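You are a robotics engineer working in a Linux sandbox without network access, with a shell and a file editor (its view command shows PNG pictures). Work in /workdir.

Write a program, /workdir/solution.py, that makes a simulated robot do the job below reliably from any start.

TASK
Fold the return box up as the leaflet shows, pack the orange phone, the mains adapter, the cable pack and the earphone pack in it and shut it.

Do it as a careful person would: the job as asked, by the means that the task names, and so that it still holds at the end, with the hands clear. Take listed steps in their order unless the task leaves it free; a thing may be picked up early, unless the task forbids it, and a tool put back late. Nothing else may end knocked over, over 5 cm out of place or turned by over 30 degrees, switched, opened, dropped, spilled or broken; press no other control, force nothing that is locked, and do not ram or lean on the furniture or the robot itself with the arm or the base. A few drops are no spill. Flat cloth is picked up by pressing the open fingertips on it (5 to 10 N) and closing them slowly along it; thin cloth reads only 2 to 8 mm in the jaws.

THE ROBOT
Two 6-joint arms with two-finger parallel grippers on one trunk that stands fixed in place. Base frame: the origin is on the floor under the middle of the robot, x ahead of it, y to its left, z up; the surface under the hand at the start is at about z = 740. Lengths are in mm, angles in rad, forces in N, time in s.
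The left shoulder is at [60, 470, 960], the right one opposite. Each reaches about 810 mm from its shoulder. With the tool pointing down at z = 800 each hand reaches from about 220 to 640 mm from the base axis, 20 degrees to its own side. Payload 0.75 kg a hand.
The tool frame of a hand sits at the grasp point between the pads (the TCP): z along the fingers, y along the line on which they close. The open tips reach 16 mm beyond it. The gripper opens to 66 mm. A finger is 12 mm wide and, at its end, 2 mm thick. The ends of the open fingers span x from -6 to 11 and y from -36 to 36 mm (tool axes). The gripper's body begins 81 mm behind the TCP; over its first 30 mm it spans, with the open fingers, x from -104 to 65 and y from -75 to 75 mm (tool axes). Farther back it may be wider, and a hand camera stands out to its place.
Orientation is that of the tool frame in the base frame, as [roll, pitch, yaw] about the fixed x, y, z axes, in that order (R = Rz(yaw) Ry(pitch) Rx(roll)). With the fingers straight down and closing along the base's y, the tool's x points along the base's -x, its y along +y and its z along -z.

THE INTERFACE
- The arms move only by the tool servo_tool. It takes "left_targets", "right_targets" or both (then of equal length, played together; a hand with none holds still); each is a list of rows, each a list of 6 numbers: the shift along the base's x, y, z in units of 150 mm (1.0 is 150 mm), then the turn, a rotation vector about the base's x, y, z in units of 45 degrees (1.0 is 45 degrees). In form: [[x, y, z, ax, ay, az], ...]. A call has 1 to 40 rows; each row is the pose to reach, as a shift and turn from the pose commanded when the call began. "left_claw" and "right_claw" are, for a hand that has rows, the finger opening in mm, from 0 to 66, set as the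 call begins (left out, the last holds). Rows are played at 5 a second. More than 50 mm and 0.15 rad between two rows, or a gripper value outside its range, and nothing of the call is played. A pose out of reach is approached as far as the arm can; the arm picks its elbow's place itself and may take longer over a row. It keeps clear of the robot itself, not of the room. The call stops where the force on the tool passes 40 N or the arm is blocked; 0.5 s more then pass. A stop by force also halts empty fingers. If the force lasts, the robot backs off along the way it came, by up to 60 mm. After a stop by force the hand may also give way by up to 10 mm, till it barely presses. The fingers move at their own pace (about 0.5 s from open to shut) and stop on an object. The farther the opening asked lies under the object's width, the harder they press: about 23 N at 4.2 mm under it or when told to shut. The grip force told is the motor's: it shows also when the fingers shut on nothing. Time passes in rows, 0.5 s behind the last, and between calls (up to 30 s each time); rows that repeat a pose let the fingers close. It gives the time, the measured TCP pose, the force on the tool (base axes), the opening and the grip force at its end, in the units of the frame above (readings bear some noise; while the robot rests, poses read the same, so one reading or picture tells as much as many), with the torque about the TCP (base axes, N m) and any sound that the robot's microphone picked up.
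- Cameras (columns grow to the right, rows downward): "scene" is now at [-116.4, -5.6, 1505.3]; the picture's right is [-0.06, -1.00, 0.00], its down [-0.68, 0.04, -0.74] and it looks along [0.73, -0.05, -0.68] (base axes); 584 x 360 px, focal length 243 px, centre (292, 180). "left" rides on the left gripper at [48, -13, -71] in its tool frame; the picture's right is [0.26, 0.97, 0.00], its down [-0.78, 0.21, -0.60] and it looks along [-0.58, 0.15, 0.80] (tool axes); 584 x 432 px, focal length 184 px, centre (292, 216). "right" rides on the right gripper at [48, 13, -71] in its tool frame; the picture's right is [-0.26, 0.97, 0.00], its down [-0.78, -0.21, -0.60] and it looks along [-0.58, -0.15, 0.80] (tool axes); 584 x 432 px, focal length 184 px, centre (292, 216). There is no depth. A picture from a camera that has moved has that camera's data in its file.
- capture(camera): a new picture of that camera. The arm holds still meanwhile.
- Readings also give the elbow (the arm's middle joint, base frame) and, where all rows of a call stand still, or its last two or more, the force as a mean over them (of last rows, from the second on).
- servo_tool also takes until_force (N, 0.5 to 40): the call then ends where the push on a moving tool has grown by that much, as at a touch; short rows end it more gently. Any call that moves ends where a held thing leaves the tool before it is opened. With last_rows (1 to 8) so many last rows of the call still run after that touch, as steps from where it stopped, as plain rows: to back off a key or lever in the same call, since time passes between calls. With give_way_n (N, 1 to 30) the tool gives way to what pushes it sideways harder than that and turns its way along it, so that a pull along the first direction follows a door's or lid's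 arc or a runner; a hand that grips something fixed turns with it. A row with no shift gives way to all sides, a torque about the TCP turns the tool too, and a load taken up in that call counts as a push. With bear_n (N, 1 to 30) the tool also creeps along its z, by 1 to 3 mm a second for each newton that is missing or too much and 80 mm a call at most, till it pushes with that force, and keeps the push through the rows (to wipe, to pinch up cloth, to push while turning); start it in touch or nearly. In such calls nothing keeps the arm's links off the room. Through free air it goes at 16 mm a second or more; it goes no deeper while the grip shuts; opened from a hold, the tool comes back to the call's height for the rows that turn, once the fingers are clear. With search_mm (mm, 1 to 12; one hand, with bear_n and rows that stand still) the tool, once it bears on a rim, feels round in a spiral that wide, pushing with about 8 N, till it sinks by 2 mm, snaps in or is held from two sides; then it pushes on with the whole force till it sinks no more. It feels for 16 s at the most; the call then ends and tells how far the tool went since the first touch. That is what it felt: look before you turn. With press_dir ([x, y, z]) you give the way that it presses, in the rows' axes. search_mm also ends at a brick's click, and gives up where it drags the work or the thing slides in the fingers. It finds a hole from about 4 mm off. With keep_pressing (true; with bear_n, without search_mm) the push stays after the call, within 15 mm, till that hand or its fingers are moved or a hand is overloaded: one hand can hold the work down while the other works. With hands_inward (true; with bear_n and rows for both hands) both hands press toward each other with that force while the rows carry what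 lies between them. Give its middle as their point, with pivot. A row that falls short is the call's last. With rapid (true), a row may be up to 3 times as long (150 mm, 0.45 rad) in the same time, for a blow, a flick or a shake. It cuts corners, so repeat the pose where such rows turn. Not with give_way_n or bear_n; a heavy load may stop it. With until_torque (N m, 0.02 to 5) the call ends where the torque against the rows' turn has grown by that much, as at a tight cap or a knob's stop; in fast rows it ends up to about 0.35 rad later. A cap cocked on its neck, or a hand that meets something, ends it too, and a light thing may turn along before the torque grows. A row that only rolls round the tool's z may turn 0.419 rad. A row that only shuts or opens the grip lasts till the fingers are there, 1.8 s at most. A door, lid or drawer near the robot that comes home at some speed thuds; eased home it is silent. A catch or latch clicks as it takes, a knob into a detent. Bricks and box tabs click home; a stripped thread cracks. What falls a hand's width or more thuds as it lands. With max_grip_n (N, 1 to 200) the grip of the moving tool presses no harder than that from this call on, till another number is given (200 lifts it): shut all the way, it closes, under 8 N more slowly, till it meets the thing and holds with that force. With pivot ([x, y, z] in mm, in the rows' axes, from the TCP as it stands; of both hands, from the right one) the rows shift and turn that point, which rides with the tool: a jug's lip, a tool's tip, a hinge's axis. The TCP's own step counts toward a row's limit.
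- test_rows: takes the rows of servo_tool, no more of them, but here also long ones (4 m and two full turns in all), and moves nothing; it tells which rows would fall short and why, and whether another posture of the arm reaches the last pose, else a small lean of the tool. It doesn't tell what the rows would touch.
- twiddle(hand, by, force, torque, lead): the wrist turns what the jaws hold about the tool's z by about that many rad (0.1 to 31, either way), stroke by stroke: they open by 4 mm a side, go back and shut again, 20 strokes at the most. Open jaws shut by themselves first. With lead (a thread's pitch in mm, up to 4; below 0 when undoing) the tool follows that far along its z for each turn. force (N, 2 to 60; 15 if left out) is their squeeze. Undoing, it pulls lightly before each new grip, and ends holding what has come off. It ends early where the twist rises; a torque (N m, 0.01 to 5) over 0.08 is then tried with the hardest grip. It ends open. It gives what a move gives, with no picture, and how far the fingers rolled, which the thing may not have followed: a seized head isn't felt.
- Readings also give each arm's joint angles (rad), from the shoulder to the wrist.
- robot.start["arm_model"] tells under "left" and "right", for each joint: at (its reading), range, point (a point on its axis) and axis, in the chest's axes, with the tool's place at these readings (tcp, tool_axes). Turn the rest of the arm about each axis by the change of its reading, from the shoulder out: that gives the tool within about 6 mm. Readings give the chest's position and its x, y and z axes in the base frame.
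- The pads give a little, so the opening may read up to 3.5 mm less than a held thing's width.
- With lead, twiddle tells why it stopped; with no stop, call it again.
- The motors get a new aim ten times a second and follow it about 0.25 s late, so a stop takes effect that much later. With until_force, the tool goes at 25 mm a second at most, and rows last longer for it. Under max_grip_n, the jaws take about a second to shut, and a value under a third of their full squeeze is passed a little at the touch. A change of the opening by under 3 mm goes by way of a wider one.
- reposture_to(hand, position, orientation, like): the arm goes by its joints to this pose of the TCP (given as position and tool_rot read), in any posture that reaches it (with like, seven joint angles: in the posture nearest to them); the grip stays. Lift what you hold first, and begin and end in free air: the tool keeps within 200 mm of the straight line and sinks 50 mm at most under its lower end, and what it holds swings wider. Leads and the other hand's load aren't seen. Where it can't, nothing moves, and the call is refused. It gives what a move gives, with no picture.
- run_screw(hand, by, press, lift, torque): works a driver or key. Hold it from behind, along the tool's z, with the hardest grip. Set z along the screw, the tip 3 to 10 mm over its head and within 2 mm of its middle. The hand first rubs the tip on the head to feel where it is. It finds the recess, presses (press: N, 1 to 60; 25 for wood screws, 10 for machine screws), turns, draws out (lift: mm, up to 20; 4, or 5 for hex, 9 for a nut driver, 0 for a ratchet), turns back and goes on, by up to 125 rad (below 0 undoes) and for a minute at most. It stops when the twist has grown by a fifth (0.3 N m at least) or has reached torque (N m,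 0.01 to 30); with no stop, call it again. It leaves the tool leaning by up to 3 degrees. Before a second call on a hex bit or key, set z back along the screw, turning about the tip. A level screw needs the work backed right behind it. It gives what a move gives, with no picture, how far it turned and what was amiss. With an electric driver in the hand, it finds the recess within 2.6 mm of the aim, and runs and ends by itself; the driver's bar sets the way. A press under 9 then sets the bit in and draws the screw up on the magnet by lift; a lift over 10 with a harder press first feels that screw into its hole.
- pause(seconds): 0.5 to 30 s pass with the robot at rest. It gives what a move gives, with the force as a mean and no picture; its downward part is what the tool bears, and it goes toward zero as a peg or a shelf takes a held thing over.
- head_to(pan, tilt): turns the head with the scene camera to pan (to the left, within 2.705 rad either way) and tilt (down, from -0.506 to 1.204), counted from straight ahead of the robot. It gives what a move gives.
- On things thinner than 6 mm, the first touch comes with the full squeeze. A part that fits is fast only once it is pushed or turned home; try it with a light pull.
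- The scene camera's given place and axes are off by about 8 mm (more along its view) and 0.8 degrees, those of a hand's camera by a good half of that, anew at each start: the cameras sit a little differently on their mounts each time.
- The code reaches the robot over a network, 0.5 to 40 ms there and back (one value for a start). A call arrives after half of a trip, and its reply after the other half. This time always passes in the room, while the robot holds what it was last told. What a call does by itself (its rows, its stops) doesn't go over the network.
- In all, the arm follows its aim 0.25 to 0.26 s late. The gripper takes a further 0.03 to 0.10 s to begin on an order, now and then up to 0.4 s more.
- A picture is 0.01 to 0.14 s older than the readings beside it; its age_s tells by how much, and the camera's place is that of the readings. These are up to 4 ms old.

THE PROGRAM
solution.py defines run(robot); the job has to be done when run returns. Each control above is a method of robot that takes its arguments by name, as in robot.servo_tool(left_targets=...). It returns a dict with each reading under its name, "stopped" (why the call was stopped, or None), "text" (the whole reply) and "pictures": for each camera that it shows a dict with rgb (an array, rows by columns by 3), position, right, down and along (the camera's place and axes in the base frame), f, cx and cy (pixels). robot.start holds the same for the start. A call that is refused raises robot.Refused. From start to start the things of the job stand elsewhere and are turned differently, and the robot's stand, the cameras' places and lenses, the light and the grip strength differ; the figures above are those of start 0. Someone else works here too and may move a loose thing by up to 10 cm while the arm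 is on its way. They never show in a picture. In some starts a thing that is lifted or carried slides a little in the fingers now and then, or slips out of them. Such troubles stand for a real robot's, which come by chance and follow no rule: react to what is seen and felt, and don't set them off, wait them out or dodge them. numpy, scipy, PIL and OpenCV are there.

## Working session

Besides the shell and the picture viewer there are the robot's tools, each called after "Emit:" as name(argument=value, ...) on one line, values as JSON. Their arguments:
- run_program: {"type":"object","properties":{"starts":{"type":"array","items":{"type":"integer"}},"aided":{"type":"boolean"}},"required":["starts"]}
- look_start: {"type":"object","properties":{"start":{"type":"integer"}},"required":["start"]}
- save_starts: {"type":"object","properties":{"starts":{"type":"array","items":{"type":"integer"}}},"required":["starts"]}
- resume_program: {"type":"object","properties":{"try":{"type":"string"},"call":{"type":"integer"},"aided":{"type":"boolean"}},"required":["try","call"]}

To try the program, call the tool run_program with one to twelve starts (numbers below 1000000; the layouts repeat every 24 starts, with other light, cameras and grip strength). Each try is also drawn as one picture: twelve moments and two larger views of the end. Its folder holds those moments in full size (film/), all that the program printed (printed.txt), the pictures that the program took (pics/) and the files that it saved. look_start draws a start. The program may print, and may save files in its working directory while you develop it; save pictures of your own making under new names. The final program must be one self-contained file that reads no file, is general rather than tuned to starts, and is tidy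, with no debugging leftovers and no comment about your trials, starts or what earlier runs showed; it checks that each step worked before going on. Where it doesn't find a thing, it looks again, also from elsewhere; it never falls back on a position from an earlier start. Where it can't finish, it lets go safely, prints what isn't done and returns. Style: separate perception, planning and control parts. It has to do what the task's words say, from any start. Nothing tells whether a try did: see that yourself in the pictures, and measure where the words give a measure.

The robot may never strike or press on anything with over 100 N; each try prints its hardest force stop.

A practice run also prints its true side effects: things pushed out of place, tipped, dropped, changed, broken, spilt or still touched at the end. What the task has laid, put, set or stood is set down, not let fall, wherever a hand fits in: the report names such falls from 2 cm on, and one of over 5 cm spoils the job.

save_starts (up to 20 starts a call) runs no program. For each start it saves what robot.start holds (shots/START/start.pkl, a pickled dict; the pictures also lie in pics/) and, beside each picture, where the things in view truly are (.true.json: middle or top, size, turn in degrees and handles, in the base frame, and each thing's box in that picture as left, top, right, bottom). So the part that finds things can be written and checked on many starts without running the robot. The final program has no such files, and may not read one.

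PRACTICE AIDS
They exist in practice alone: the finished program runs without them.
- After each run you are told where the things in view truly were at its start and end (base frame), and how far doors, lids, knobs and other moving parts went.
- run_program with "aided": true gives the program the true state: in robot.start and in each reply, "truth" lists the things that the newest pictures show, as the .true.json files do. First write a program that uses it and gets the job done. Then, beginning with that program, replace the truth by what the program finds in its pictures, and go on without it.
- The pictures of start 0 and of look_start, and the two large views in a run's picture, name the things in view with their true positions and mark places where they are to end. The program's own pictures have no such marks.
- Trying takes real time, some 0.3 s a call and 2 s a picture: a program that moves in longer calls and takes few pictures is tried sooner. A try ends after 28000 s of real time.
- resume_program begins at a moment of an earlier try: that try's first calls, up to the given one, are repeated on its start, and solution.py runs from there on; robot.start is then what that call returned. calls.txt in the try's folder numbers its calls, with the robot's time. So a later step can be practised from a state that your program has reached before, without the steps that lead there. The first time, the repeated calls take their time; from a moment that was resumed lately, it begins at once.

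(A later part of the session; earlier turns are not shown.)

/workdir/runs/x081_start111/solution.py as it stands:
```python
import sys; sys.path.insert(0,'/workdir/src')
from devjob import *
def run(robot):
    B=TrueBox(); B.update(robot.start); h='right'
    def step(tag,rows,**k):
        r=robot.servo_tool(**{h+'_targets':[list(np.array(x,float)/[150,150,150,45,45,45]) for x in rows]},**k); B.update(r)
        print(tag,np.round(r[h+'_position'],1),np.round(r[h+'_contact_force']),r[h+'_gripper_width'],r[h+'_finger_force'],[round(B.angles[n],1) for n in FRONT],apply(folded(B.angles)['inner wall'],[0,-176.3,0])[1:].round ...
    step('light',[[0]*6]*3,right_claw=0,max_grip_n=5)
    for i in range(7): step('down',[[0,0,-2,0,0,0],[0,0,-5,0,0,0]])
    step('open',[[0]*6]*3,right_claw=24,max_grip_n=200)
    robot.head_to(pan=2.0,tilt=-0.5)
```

View /workdir/v/a.png

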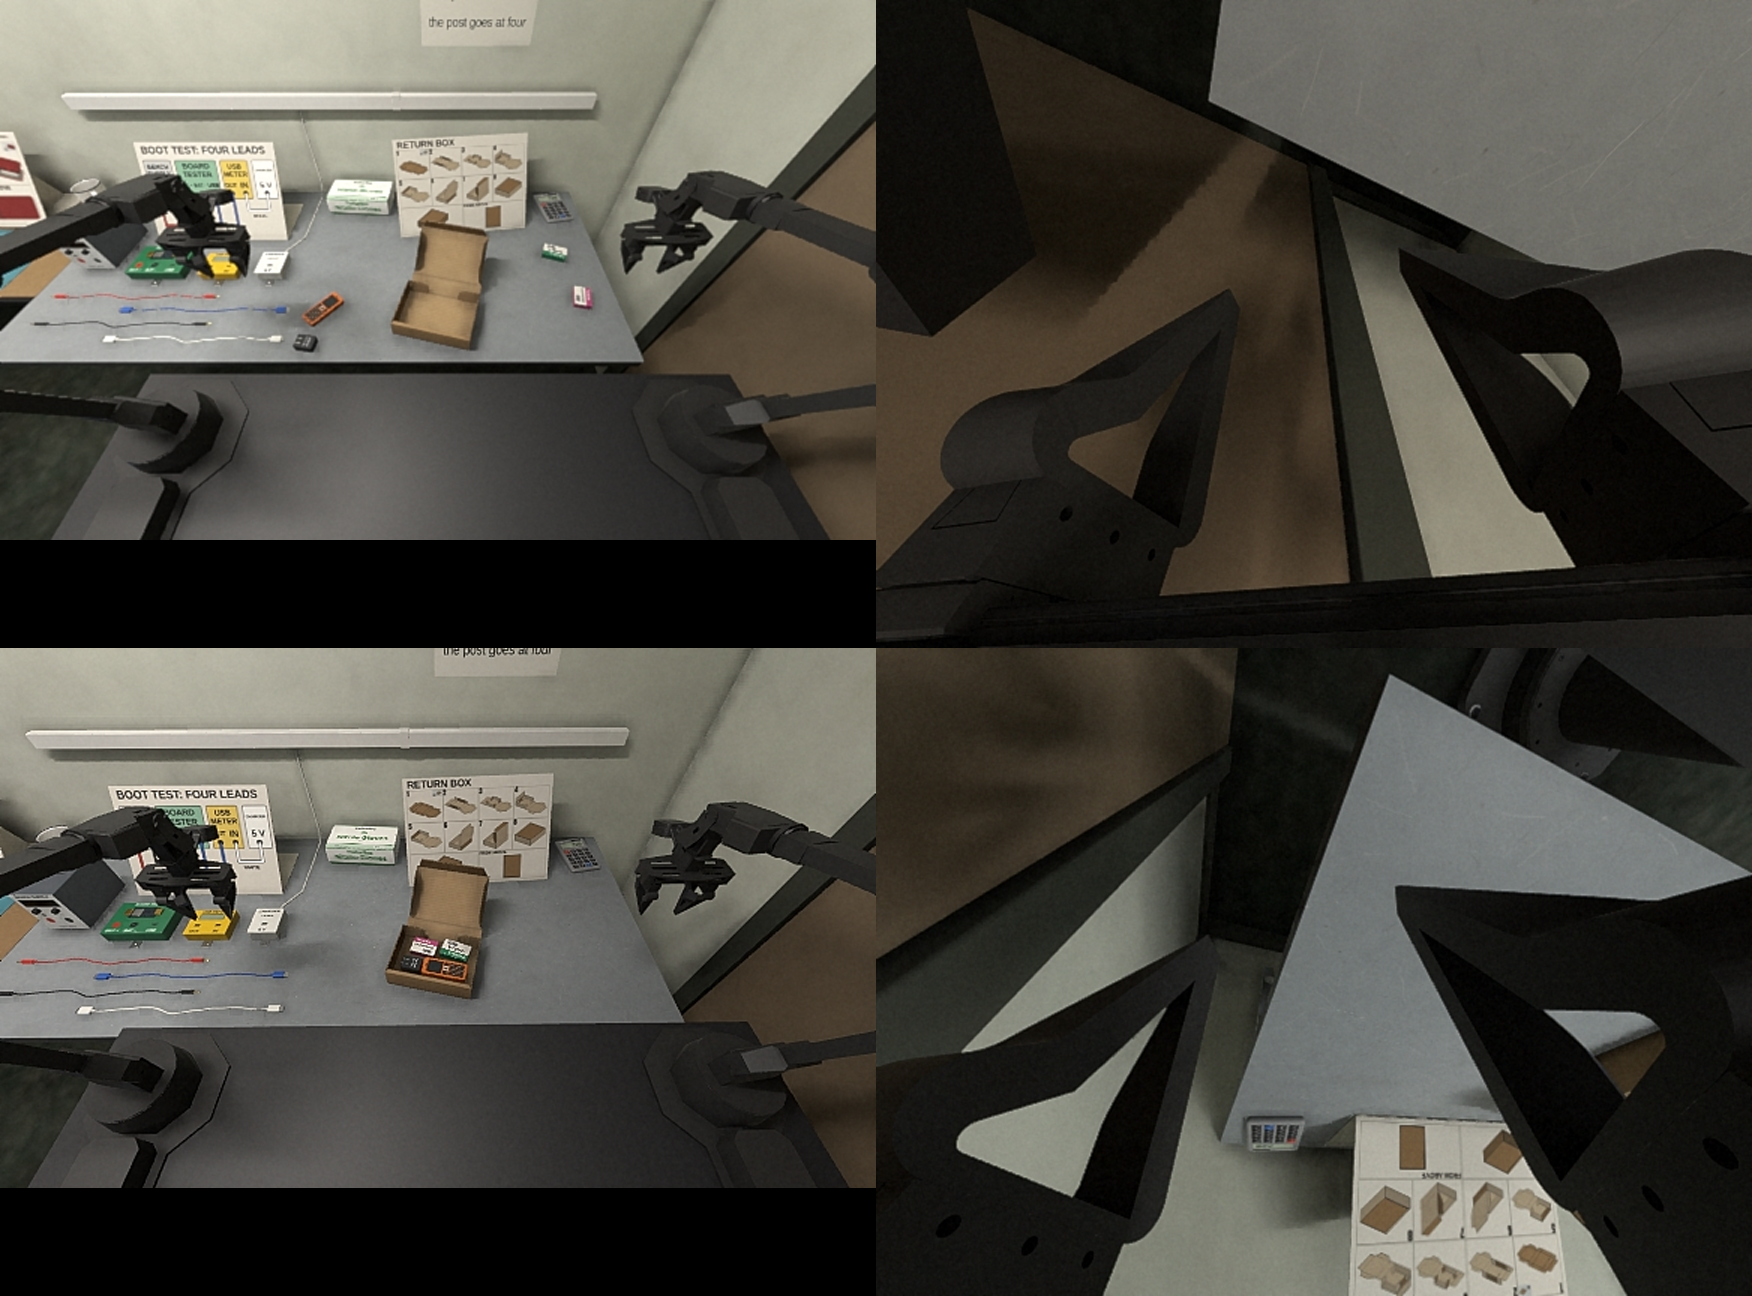

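```bash
cd /workdir && grep -n "mains" runs/090_start154/out.txt | head -5; cat ti4.py | head -60; cat src/layout.py
```

```text
16:    item mains l [358, 210, 751] t0 e-0,-7,0 [1.0, 0.99]
18:    item mains l [358, 210, 751] t0 e-1,-8,1 [0.93, 0.93]
20:    item mains s [295, 336, 751] t0 e10,-867,46 [0.92]
113:    item mains s [295, 336, 751] t0 e10,-864,35 [0.73, 0.5, 0.92]
122:    item mains s [295, 336, 751] t0 e8,-863,35 [0.73, 0.93, 0.47, 0.44]
"""item scores: true vs false, over shots and logged looks"""
from rp import *
from layout import *
import things as T, json, os
def cases():
    for d in sorted(glob.glob('shots/*'))*(not os.environ.get('HAND')):
        st=pickle.load(open(d+'/start.pkl','rb')); e=Eyes(R(st),ctl.Arms(R(st))); v=e.box.view('scene',st['pictures']['scene'])
        if not e.box.find_blank(v): print('no blank',d); continue
        e.scene=v; e.read_table(); tj=json.load(open(d+'/pics/000_scene.true.json')); tj=tj if isinstance(tj,list) else tj.get('things',tj)
        yield d[6:],e,v,truth({'truth':tj}) if isinstance(tj,list) else tj,list(ITEMS),True
    for d in sorted([x for x in glob.glob('runs/07[4-9]*')+glob.glob('runs/0[89]*') if os.path.exists(x+'/log.pkl')]):
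        log=load(d[5:]); seen=set()
        for lk in log[2]:
            its=lk['true'].items; key=tuple(tuple(np.round(np.array(its[k]['centre'][:2])/8)) for k in ITEMS if k in its)+(round(lk['true'].angles['back wall']/20),)
            if lk['camera']=='scene' and lk['n']>20 and key not in seen or lk['where'].endswith('pick'):
                e,v,lk=setup(log,lk['n']); e.box.loosen(3); e.box.update(v)
                if lk['camera']=='scene':
                    seen.add(key); e.scene=v; e.read_table(); table=e.table; e.items={}
                    yield f"{d[5:8]}_{d.split('start')[1]}@{lk['n']}",e,v,its,list(ITEMS),True
                elif seen:
                    e.table=table; tool=e.arms[lk['camera']].pose(); name=min(e.items,key=lambda k:np.linalg.norm(e.items[k][:2,3]-tool[:2,3])); c=e.items[name][:2,3]; e.items={}
                    yield f"{d[5:8]}_{d.split('start')[1]}@{lk['n']}",e,v,its,[name],np.linalg.norm(GROUND-c,axis=2)<150
only=sys.argv[1].split(','); res={}; VAR=eval(sys.argv[2]) if len(sys.argv)>2 else [T.DARK]
for tag,e,v,its,names,within in cases():
    for name in names:
      if name[:3] not in only or name not in its or os.environ.get('HAND') and v.camera=='scene': continue
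      t=its[name]; floor,cells,pixels=e.floors(v)[int(t['centre'][2]-ITEMS[name][2]/2>742)]
      px=v.project(item_corners(name,upright(*t['centre'][:2],0,floor)))[0]
      if not (cells&within).any() or sample(v.robot.astype('f4'),px).mean()>.2 or e.box.angles['lid']>30: continue
      for T.DARK in VAR:
        T.find_item(v,name,cells&within,pixels,floor)
        good=[s for s,p in v.found if np.linalg.norm(p[:2]-t['centre'][:2])<36]; bad=[s for s,p in v.found if np.linalg.norm(p[:2]-t['centre'][:2])>=36]
        res.setdefault((name[:3],'scene' if v.camera=='scene' else 'hand',floor,T.DARK),[]).append((max(good,default=0),max(bad,default=0),tag))
for k,r in sorted(res.items()):
    print(*k,len(r),'true',*[f'{g:.2f}({t})' for g,b,t in sorted(r)[:6]],'| false',*[f'{b:.2f}/{g:.2f}({t})' for g,b,t in sorted(r,key=lambda x:-x[1])[:3]])
from plan import *
from things import *

PARKING = {hand: frame(np.diag([-1.0, 1, -1]), [334, side * 430, 986]) for hand, side in zip(HANDS, (1, -1))}
NEAREST_EDGE = 249.0    # nearer than this, a hand at the blank's edge would meet the trunk
LID_SHIFT = 130.0
PACKING_TURN = 75.0
GRIP_HEIGHT, GRIP_LEAN = 5.0, 12.0
FOLDED = {**{name: 90.0 for name in CREASES}, "back wall": 0.0, "lid": 0.0, "flap": 0.0}

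# For each item: its middle in the box (x toward the hand that packs it) and the grip's place along it.
SLOTS = {"earphone pack": ((-41.0, 32.0), 19.0), "cable pack": ((37.0, 32.0), -22.0),
         "orange phone": ((-27.0, -23.0), 12.0), "mains adapter": ((57.0, -23.0), -4.0)}


def survey_poses(hand, centre):
    """Poses from which a hand's camera sees the flat blank from many sides."""
    side = frame(np.diag([-1.0, 1 if hand == "left" else -1, 1]),
                 [np.clip(centre[0], 370, 420), np.clip(centre[1], -40, 40), TABLE_Z])
    views = (((0, 120, 110), (0, 10), EY), ((110, 60, 90), (7, 25), EY), ((-100, 70, 100), (-7, 36), EY),
             ((70, 60, 100), (5, 30), EX), ((90, 110, 100), (25, 0), EX - 0.5 * EY))
    return [Stance(*view).pose(side, hand)[0] for view in views]


class Layout:
    """Where on the table the box lies for each part of the work."""

    def __init__(self, table, box, items):
        self.box, self.edge = box, table.edge
        known = np.any([box_footprint([box.place], {}, 16.0)]
                       + [footprint(item_corners(name, pose), 22.0) for name, pose in items.items()], 0)
        self.room = clearance(table.bare | known | (GROUND[..., 0] < 520))
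        self.home = self.best(0.0, ["near side", "far side", "far wing"])
        self.lid = self.best(LID_SHIFT, ["near wing", "far wing"])
        self.closing = self.spot(max(375.0, self.edge + 112), 0.0)
        self.packing = self.spot(max(375.0, self.edge + 100), 0.0, PACKING_TURN)

    def spot(self, x, y, turn=0.0):
        """A place for the box: y counts toward its front, and turn (degrees) swings the lid away from the robot."""
        sign = self.box.mirror
        return self.box.place_at([x, sign * y, sign * np.radians(turn - 90)])

    def best(self, y, names):
        """The near edge must lie well on the table or well over its rim, and the far ones clear of things."""
        def cost(x):
            corners = [box_corners(self.spot(x, y), {}, name) for name in names]
            inside = corners[0][:, 0].min() - self.edge
            cramped = max(0.0, 22 - at_cells(self.room, np.vstack(corners[1:])).min())
            return abs(x - 402) + 2 * cramped + 100 * (-12 < inside < 17) + 10 * max(0.0, NEAREST_EDGE - corners[0][:, 0].min())
        return self.spot(min(np.arange(370.0, 440.0, 2.0), key=cost), y)

    def work_area(self):
        """The ground that the blank and the fingers will sweep."""
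        way = box_footprint(slide_path(self.box.place, self.home, 25.0), {}, 8.0)
        return way | box_footprint([self.home], {}, 26.0) | box_footprint([self.lid], FOLDED, 36.0)


def slide_path(start, goal, step):
    move = difference(goal, start)
    count = int((np.linalg.norm(move[:3]) + 200 * abs(move[5])) / step) + 1
    return [displaced(start, move * (k + 1) / count) for k in range(count)]


def nearer_hand(pose):
    return min(HANDS, key=lambda hand: np.linalg.norm(SHOULDERS[hand] - pose[:3, 3]))


def toward_shoulder(pose, hand):
    """The same item's frame, with its x on the shoulder's side."""
    return pose if pose[:2, 0] @ (SHOULDERS[hand] - pose[:3, 3])[:2] > 0 else pose @ upright(0, 0, np.pi, 0)


def reachable(chain, pose, spare=12.0, bend=0.25):
    return all(chain.spare_reach(p) > spare and chain.wrist_bend(p) > bend for p in (pose, raised(pose, 50)))


class Grip:
    """A way to take an item: the tool's pose, and the item's pose once the fingers have squared it."""

    def __init__(self, name, pose, hand, along, lean=(GRIP_LEAN, 0.0), twist=0.0, endwise=False):
        self.name, self.hand = name, hand
        self.width = ITEMS[name][0 if endwise else 1]
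        quarter = upright(0, 0, np.pi / 2 * endwise, 0)
        held = toward_shoulder(pose @ quarter, hand) @ turn_about((along, 0, 0), UP * np.radians(twist))
        height = GRIP_HEIGHT + self.width / 2 * np.sin(np.radians(abs(lean[1]))) * 0.7
        self.tool = Stance((along, 0, height), lean, EX, fixed=True).pose(held, hand)[0]
        self.item = held @ inverse(quarter)
        self.in_hand = inverse(self.tool) @ self.item

    def tool_for(self, pose):
        return pose @ inverse(self.in_hand)

    def fingertips(self, tool, opening):
        return apply(tool, block((-6, 14), (-opening / 2 - 6, opening / 2 + 6), TIP_Z))


def packing_grip(name, pose, hand, chain):
    """The grip with which the item can go into its slot; None if it lies too far out for that."""
    grip = Grip(name, pose, hand, SLOTS[name][1])
    return grip if reachable(chain, grip.tool) else None


def any_grip(name, pose, hand, chain):
    """The most upright grip that the arm reaches."""
    length = ITEMS[name][0]
    ways = [(lean + 1.5 * abs(twist) + 3 * abs(tilt) + along + 12 * endwise, along, (lean, tilt), twist, endwise)
            for lean in (8, 20, 32, 44) for tilt in (0, -9, 9) for twist in (0, -14, 14, -26, 26)
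            for endwise in ((False, True) if length < 56 else (False,))
            for along in (0.0, ITEMS[name][endwise] / 2 - 12)]
    for spare in (12.0, 3.0):
        for _, *way in sorted(ways):
            grip = Grip(name, pose, hand, *way)
            if reachable(chain, grip.tool, spare):
                return grip
    return None


def free_spot(grip, free, bare, chain):
    """The nearest pose for a held item that lies on free ground and from which it can be packed later."""
    room, finger_room = clearance(free), clearance(bare)
    length, width, _ = ITEMS[grip.name]
    outline = block(np.linspace(-length / 2, length / 2, 5), (-width / 2, width / 2), 0)
    cells = GROUND[room > width / 2][::2]
    spots = [(np.linalg.norm(cell - grip.item[:2, 3]) + 25 * abs(turn), *cell, turn)
             for cell in cells for turn in np.radians(np.arange(-90, 91, 22.5))]
    for margin in (14.0, 5.0):
        for _, x, y, turn in sorted(spots)[:12000]:
            pose = upright(x, y, heading(grip.item[:3, 0]) + turn, TABLE_Z)
            if at_cells(room, apply(pose, outline)).min() < margin:
                continue
            tool, outward = grip.tool_for(pose), (pose[:3, 3] - SHOULDERS[grip.hand]) * [1, 1, 0]
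            later = Grip(grip.name, pose, grip.hand, SLOTS[grip.name][1])
            if (at_cells(finger_room, grip.fingertips(tool, grip.width + 8)).min() > 0 and tool[:3, 0] @ unit(outward) < 0.5
                    and reachable(chain, tool) and reachable(chain, later.tool, 25.0, 0.36)):
                return pose
    return None


def slot_pose(name, place, hand):
    """The item's pose in the box, with its x on the shoulder's side."""
    (x, y), _ = SLOTS[name]
    sign = np.sign(place[:2, 0] @ (SHOULDERS[hand] - place[:3, 3])[:2])
    middle = apply(place, [sign * x, y, HALF_CARD])
    return upright(*middle[:2], heading(sign * place[:3, 0]), middle[2])


def lies_inside(name, pose, place, slack=0.0):
    """Whether the item lies on the base and leaves room for the wings and the flap."""
    x, y, _ = apply(inverse(place), item_corners(name, pose)).T
    return np.abs(x).max() < 93 + slack and -60 - slack < y.min() and y.max() < 80


def gate_pose(name, place, hand):
    """Where an item waits beside the box before it goes over the side wall."""
    slot = slot_pose(name, place, hand)
    sign = np.sign(slot[:3, 0] @ place[:3, 0])
    return frame(slot[:3, :3], apply(place, [sign * (125 + ITEMS[name][0] / 2), -10, -HALF_CARD]))
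```

```bash
cd /workdir && ls && wc -l src/*.py && cat solution.py && cat dev_solution.py && ls from.txt
```

```text
a.txt
b.txt
boxposes.pkl
build.py
cal.pkl
cal1.py
cal2.py
dev_solution.py
dry.py
ed.py
final.py
ident.py
ident2.py
ident3.py
ident4.py
items.pkl
last.sh
lg.py
lt.py
o.sh
old_solution.py
pics
pv.py
ra.py
rp.py
runs
s.sh
shots
show.py
solution.py
src
src_090
src_old
src_old2
start0
t1.py
t10.py
t11.py
t12.py
t13.py
t14.py
t2.py
t3.py
t4.py
t5.py
t6.py
t7.py
t8.py
t9.py
tcal.py
tcv.py
tf.py
tflex.py
tfs.py
tg.py
ti0.py
ti1.py
ti2.py
ti3.py
ti4.py
ti5.py
ti6.py
ti7.py
tq.py
tr.py
ts.py
tv.py
v
   101 src/blank.py
    23 src/clash.py
   232 src/ctl.py
    32 src/dev.py
    42 src/devjob.py
    81 src/devrun.py
    27 src/exp1.py
    98 src/eyes.py
   369 src/folder.py
   148 src/hands.py
   179 src/job.py
   164 src/kin.py
   157 src/layout.py
    53 src/model0.py
    33 src/opt.py
   104 src/packer.py
   237 src/plan.py
    22 src/plot.py
    24 src/rec.py
   496 src/see.py
   183 src/things.py
  2805 total
import sys; sys.path.insert(0,"/workdir/src")
import devrun
run=devrun.make("fold_front")
import sys; sys.path.insert(0,'/workdir/src')
import devrun
run=devrun.make()ls: cannot access 'from.txt': No such file or directory
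```

```bash
cd /workdir && cat src/things.py src/eyes.py
```

```text
from see import *

CELL = 4.0
LEAST_MARKED = {"orange phone": 0.18, "mains adapter": 0.5, "cable pack": 0.12, "earphone pack": 0.04}
GROUND = np.stack(np.meshgrid(np.arange(170, 820, CELL), np.arange(-620, 620, CELL), indexing="ij"), -1)


def from_above(view, image, height=TABLE_Z):
    """An image as it lies on the ground grid at this height; zero where the view does not reach."""
    pixels, depth = view.project(np.dstack([GROUND, np.full(GROUND.shape[:2], height)]))
    return sample(image.astype(np.float32), pixels) * view.shows(pixels, depth)


def local_light(view, size):
    """How much lighter each pixel is than its surroundings, which are some times size (pixels) wide."""
    light = np.where(view.robot, view.table_light, view.light).astype(np.float32)
    small = cv2.resize(light, None, fx=min(5 / size, 1.0), fy=min(5 / size, 1.0), interpolation=cv2.INTER_AREA)
    around = cv2.medianBlur((small * 40).round().astype(np.uint8), 13).astype(np.float32) / 40
    return view.light - cv2.resize(around, light.shape[::-1])


def item_colours(view, name, size, on_table):
    """How much each pixel has the colour that marks this item, and how much any of its colours."""
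    red, green, light = view.tint[..., 0], view.tint[..., 1], local_light(view, size)
    dark = ramp(light, -0.25, -0.55)
    white = ramp(light, 0.04, 0.18) * ramp(np.abs(red), 0.3, 0.2)
    black = dark if on_table else ramp(view.light - view.table_light, 0.0, -0.3)
    black = (black * ramp(np.abs(view.tint).max(2), 0.26, 0.16) * ~view.robot).astype(np.float32)
    print_wide = cv2.getStructuringElement(cv2.MORPH_ELLIPSE, (2 * int(min(size, 90) / 8) + 1,) * 2)
    mark, other = {
        "orange phone": (ramp(red, 0.55, 0.75) * ramp(green - 0.6 * red, 0.03, -0.05), dark),
        "mains adapter": (cv2.morphologyEx(black, cv2.MORPH_CLOSE, print_wide), 0.0),
        "cable pack": (ramp(np.minimum(green - red / 2, green - red), 0.07, 0.2), white),
        "earphone pack": (ramp(np.minimum(red / 2 - green, -green), 0.07, 0.22), white),
    }[name]
    return (mark * ~view.robot).astype(np.float32), np.maximum(mark, other).astype(np.float32)


class ItemFit:
    """Fits an item's block to a picture, by the steps of colour round its outline and the colours on it."""

    def __init__(self, view, name, floor, distance):
        self.view, self.name, self.size, self.floor = view, name, np.array(ITEMS[name]), floor
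        self.mark, self.body = item_colours(view, name, self.size[0] * view.focal / distance, floor == TABLE_Z)
        self.colours = np.dstack([view.light, 1.5 * view.tint]).astype(np.float32)
        self.clear = self.counted = (~view.robot).astype(np.float32)
        self.corners = np.array([(1, -1), (1, 1), (-1, 1), (-1, -1)]) * self.size[:2] / 2

    def rims(self, spots):
        """Pixels on the outline for each spot (x, y, yaw), and their outward normals."""
        cos, sin = np.cos(spots[:, 2:]), np.sin(spots[:, 2:])
        x, y = self.corners.T
        first = np.stack([spots[:, :1] + cos * x - sin * y, spots[:, 1:2] + sin * x + cos * y], -1)
        second = np.roll(first, -1, 1)
        facing = np.sum((second - first)[..., ::-1] * [1, -1] * (self.view.pose[:2, 3] - first), -1) > 0
        height = self.floor + np.where(facing, 0.0, self.size[2])[..., None]
        a, b = (self.view.project(np.concatenate([p, height], -1))[0] for p in (first, second))
        normal = (b - a)[..., ::-1] * [-1, 1] / (np.linalg.norm(b - a, axis=-1, keepdims=True) + 1e-9)
        return a[:, :, None] + (b - a)[:, :, None] * np.linspace(0.14, 0.86, 7)[:, None], normal[:, :, None]

    def scores(self, spots, width):
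        pixels, normal = self.rims(spots)
        inner, outer = pixels - width * normal, pixels + width * normal
        step = np.linalg.norm(sample(self.colours, inner) - sample(self.colours, outer), axis=-1)
        body = sample(self.body, inner - normal) - sample(self.body, outer + normal)
        seen = sample(self.clear, outer) * sample(self.clear, inner) * self.view.shows(pixels, np.inf)
        return np.mean(seen * (step / (step + 0.25) + 0.6 * body) + (1 - seen) * 0.25, axis=(1, 2))

    def best(self, centre, span):
        """The best spot within span of centre, and its score."""
        scale = self.view.focal / self.view.project(np.r_[centre, self.floor])[1]
        step = max(span / 7, 3.0)
        shifts = np.arange(-span, span + 1, step)
        spots = block(centre[0] + shifts, centre[1] + shifts, np.arange(0, np.pi, 0.13))
        scores = self.scores(spots, max(1.0, 0.7 * step * scale))
        found = []
        for _ in range(3):
            spot, size = spots[scores.argmax()], np.array([step, step, 0.13])
            scores[np.abs(np.sin(spots[:, 2] - spot[2])) < 0.45] = -1
            for _ in range(5):
                size /= 2
                tries = spot + block(*[np.arange(-2, 3)] * 3) * size
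                near = self.scores(tries, max(0.9, size[0] * scale))
                spot = tries[near.argmax()]
            found.append((near.max(), spot))
        return max(found, key=lambda pair: pair[0])

    def marked(self, spot):
        """The shares of the block's picture, and of a ring round it, that have the item's colour."""
        masks = np.zeros((3, *self.mark.shape), np.uint8)
        for mask, margin in zip(masks, (0, 5, 18)):
            self.view.fill(mask, item_corners(self.name, upright(*spot, self.floor), margin))
        return [np.sum(self.mark * mask) / max(np.sum(self.counted * mask), 0.6 * mask.sum(), 1) for mask in (masks[0], masks[2] > masks[1])]


def find_item(view, name, allowed, pixels, floor, former=None):
    """The item's pose, if the view shows it in the allowed cells and pixels. In the box it has no rivals."""
    length, _, height = ITEMS[name]
    fit = ItemFit(view, name, floor, np.linalg.norm(np.r_[GROUND[allowed].mean(0), floor] - view.pose[:3, 3]))
    fit.mark *= pixels
    fit.counted = fit.clear * pixels
    view.raw = []  # dev
    marks = from_above(view, fit.mark, floor + height / 2)
    blobs = cv2.GaussianBlur(marks, (0, 0), 0.25 * length / CELL) - cv2.GaussianBlur(marks, (0, 0), 0.7 * length / CELL)
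    blobs *= allowed
    searches, found = [], []
    while len(searches) < 5 and blobs.max() > 0.02:
        centre = GROUND[np.unravel_index(blobs.argmax(), blobs.shape)]
        blobs[np.linalg.norm(GROUND - centre, axis=2) < length] = 0
        searches.append((centre, max(21.0, 0.38 * length)))
    if former is not None and at_cells(allowed, former[:3, 3]):
        searches.append((former[:2, 3], 12.0))
    for centre, span in searches:
        score, spot = fit.best(centre, span)
        inside, around = fit.marked(spot)
        view.raw.append((score, inside, around, spot))  # dev
        if inside > LEAST_MARKED[name] * (1.0 if floor == TABLE_Z else 0.6):
            stayed = former is not None and np.linalg.norm(spot[:2] - former[:2, 3]) < 9
            found.append((score - 0.8 * around + 0.18 * stayed, spot))
    view.note = [round(float(s), 2) for s, _ in found] or getattr(view, 'note', '')  # dev
    view.found = found  # dev
    score, spot = max(found, key=lambda pair: pair[0], default=(0.0, None))
    least = 0.62 if floor > TABLE_Z or view.camera in HANDS else 0.88 if name == "mains adapter" else 0.75
    return upright(*spot, floor) if score > least else None


def slid_by(view, name, pose):
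    """How far a held item lies along its length from where it should be."""
    shifts = np.arange(-26.0, 26.5, 1.0)
    spots = np.c_[pose[:2, 3] + shifts[:, None] * pose[:2, 0], np.full(len(shifts), heading(pose[:3, 0]))]
    scores = ItemFit(view, name, pose[2, 3], np.linalg.norm(pose[:3, 3] - view.pose[:3, 3])).scores(spots, 2.5)
    return shifts[scores.argmax()] if scores.max() > max(0.45, scores[np.abs(shifts) < 5].max() + 0.1) else 0.0


def footprint(points, margin=0.0):
    """The ground cells within margin of the points' convex outline."""
    mask = np.zeros(GROUND.shape[:2], np.uint8)
    cells = (np.asarray(points)[:, :2] - GROUND[0, 0])[:, ::-1] / CELL
    cv2.fillConvexPoly(mask, cv2.convexHull((cells * 8).round().astype(np.int32)), 1, shift=3)
    return clearance(mask == 0) <= margin if margin else mask > 0


def clearance(free):
    """For each ground cell, the distance to the nearest one that is not free."""
    return cv2.distanceTransform(free.astype(np.uint8), cv2.DIST_L2, 5) * CELL


def at_cells(grid, points):
    return sample(grid.astype(np.float32), (np.asarray(points)[..., :2] - GROUND[0, 0])[..., ::-1] / CELL)


def box_footprint(places, angles, margin):
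    """The ground cells within margin of the box at any of these places."""
    covered = np.any([footprint(box_corners(place, angles, name)) for place in places for name in PANELS], 0)
    return clearance(~covered) <= margin


class Table:
    """What a scene view shows of the table round the box: its top, its bare parts and its front edge."""

    def __init__(self, view, beside, former=None):
        light = cv2.GaussianBlur(view.light, (0, 0), 0.8)
        rough = np.hypot(cv2.Sobel(light, cv2.CV_32F, 1, 0), cv2.Sobel(light, cv2.CV_32F, 0, 1)) / 8
        tint = np.abs(cv2.GaussianBlur(view.tint, (0, 0), 1.2)).max(2)
        plain = (rough < 0.025) & (tint < 0.06) & (np.abs(light - view.table_light + 0.16) < 0.38) & ~view.robot
        plain = (from_above(view, plain) > 0.5) & (GROUND[..., 0] > PLATFORM_X)
        plain = cv2.morphologyEx(plain.astype(np.uint8), cv2.MORPH_OPEN, np.ones((3, 3), np.uint8))
        _, labels = cv2.connectedComponents(plain, connectivity=4)
        joined = np.isin(labels, np.flatnonzero(np.bincount(labels[beside & (plain > 0)], minlength=1) > 25))
        if former:
            self.edge, self.top = former.edge, former.top
        else:
            self.edge, right = self.front_edge(view, joined), np.percentile(GROUND[joined][:, 1], 0.3) - 4
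            self.top = (GROUND[..., 0] > self.edge) & (GROUND[..., 1] > right) & (GROUND[..., 1] < 540)
        self.bare = self.top & (plain > 0) & (joined | (GROUND[..., 0] < 540))

    @staticmethod
    def front_edge(view, bare):
        lit = from_above(view, view.light - view.table_light + 0.45) > 0
        top = (lit & (clearance(~bare) < 16) & (from_above(view, view.card) < 0.2))[:40, np.abs(GROUND[0, :, 1]) < 380]
        firsts = GROUND[top.argmax(0)[top.any(0)], 0, 0]
        common = firsts[(np.abs(firsts[:, None] - firsts) <= CELL).sum(1).argmax()]
        return float(firsts[np.abs(firsts - common) <= CELL].mean() - CELL / 2)
from things import *


class Eyes:
    """Takes the pictures, and keeps track of the box, the items and the table."""

    HEAD_POSES = ((0.0, 0.85), (0.25, 0.9), (-0.25, 0.9), (0.0, 0.7))

    def __init__(self, robot, arms):
        self.robot, self.arms = robot, arms
        self.box = Tracker(robot.start, arms)
        self.items, self.table, self.scene, self.head = {}, None, None, None

    def take(self, camera):
        picture = self.robot.capture(camera=camera)["pictures"][camera]
        return self.box.view(camera, picture, [item_corners(name, pose, 2.0) for name, pose in self.items.items()])

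    def follow_box(self, view, shift):
        """Fit the box to a view. True if it fits, False if not, None if too little of it is in sight."""
        for slid in (shift, 12.0):
            self.box.loosen(slid)
            seen = self.box.update(view)
            if seen is not False:
                break
        for hand in HANDS:
            self.arms[hand].recalibrate(self.box.state[self.box.JOINTS[hand]])
        return seen

    def look(self, camera, shift=3.0):
        return self.follow_box(self.take(camera), shift)

    def scenes(self):
        """Views of the whole table, each from another pose of the head."""
        for pan, tilt in self.HEAD_POSES:
            if self.head != (pan, tilt):
                self.robot.head_to(pan=pan, tilt=tilt)
                self.head = pan, tilt
            self.scene = self.take("scene")
            yield self.scene

    def find_blank(self):
        return any(self.box.find_blank(view) for view in self.scenes())

    def find_box(self, shift):
        """Find the box again after it was worked on or moved."""
        spots = [self.box.state[self.box.PLACE].copy()]
        return any(self.follow_box(view, shift) or self.box.find(view, spots, 140, 1.0) for view in self.scenes())

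    def read_table(self):
        beside = box_footprint([self.box.place], self.box.angles, 40.0)
        self.table = Table(self.scene, beside | self.table.bare if self.table else beside, self.table)
        self.box.outline.table_edge = self.table.edge

    def floors(self, view):
        """The heights at which an item may lie, each with its part of the ground grid and of the picture."""
        base = box_corners(self.box.place, {}, "base")
        panels, inside = np.zeros((2, *view.light.shape), np.uint8)
        for name in PANELS:
            view.fill(panels, box_corners(self.box.place, self.box.angles, name))
        view.fill(inside, np.vstack([base, base + 30 * UP]))
        return (TABLE_Z, self.table.top & ~footprint(base) & (GROUND[..., 0] < 720), panels == 0), (TABLE_Z + 2 * HALF_CARD, footprint(base), inside > 0)

    def search(self, view, name, within=True):
        others = [footprint(item_corners(other, pose)) for other, pose in self.items.items() if other != name]
        for floor, cells, pixels in self.floors(view):
            cells = cells & within & ~np.any(others, 0)
            pose = find_item(view, name, cells, pixels, floor, self.items.get(name)) if cells.any() else None
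            if pose is not None:
                self.items[name] = pose
                return True
        return False

    def find_items(self, names):
        """Find the items in the last scene view, or else in new ones; return those that stay unseen."""
        for name in names:
            self.items.pop(name, None)
        missing = [name for name in names if not self.search(self.scene, name)]
        for view in self.scenes() if missing else ():
            self.follow_box(view, 1.0)
            missing = [name for name in missing if not self.search(view, name)]
            if not missing:
                break
        return missing

    def see_item(self, hand, name):
        """Refine an item's pose with a hand's camera, searching farther out if it has been moved."""
        view = self.take(hand)
        self.follow_box(view, 0.5)
        distance = np.linalg.norm(GROUND - self.items[name][:2, 3], axis=2)
        return self.search(view, name, distance < 35) or self.search(view, name, distance < 150)

    def see_held(self, hand, name, pose):
        """How far a level item that should be at pose has slid along itself in the hand."""
        self.items[name] = pose
        view = self.take(hand)
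        if not self.follow_box(view, 1.5):
            self.find_box(8.0)
        return slid_by(view, name, pose)
```

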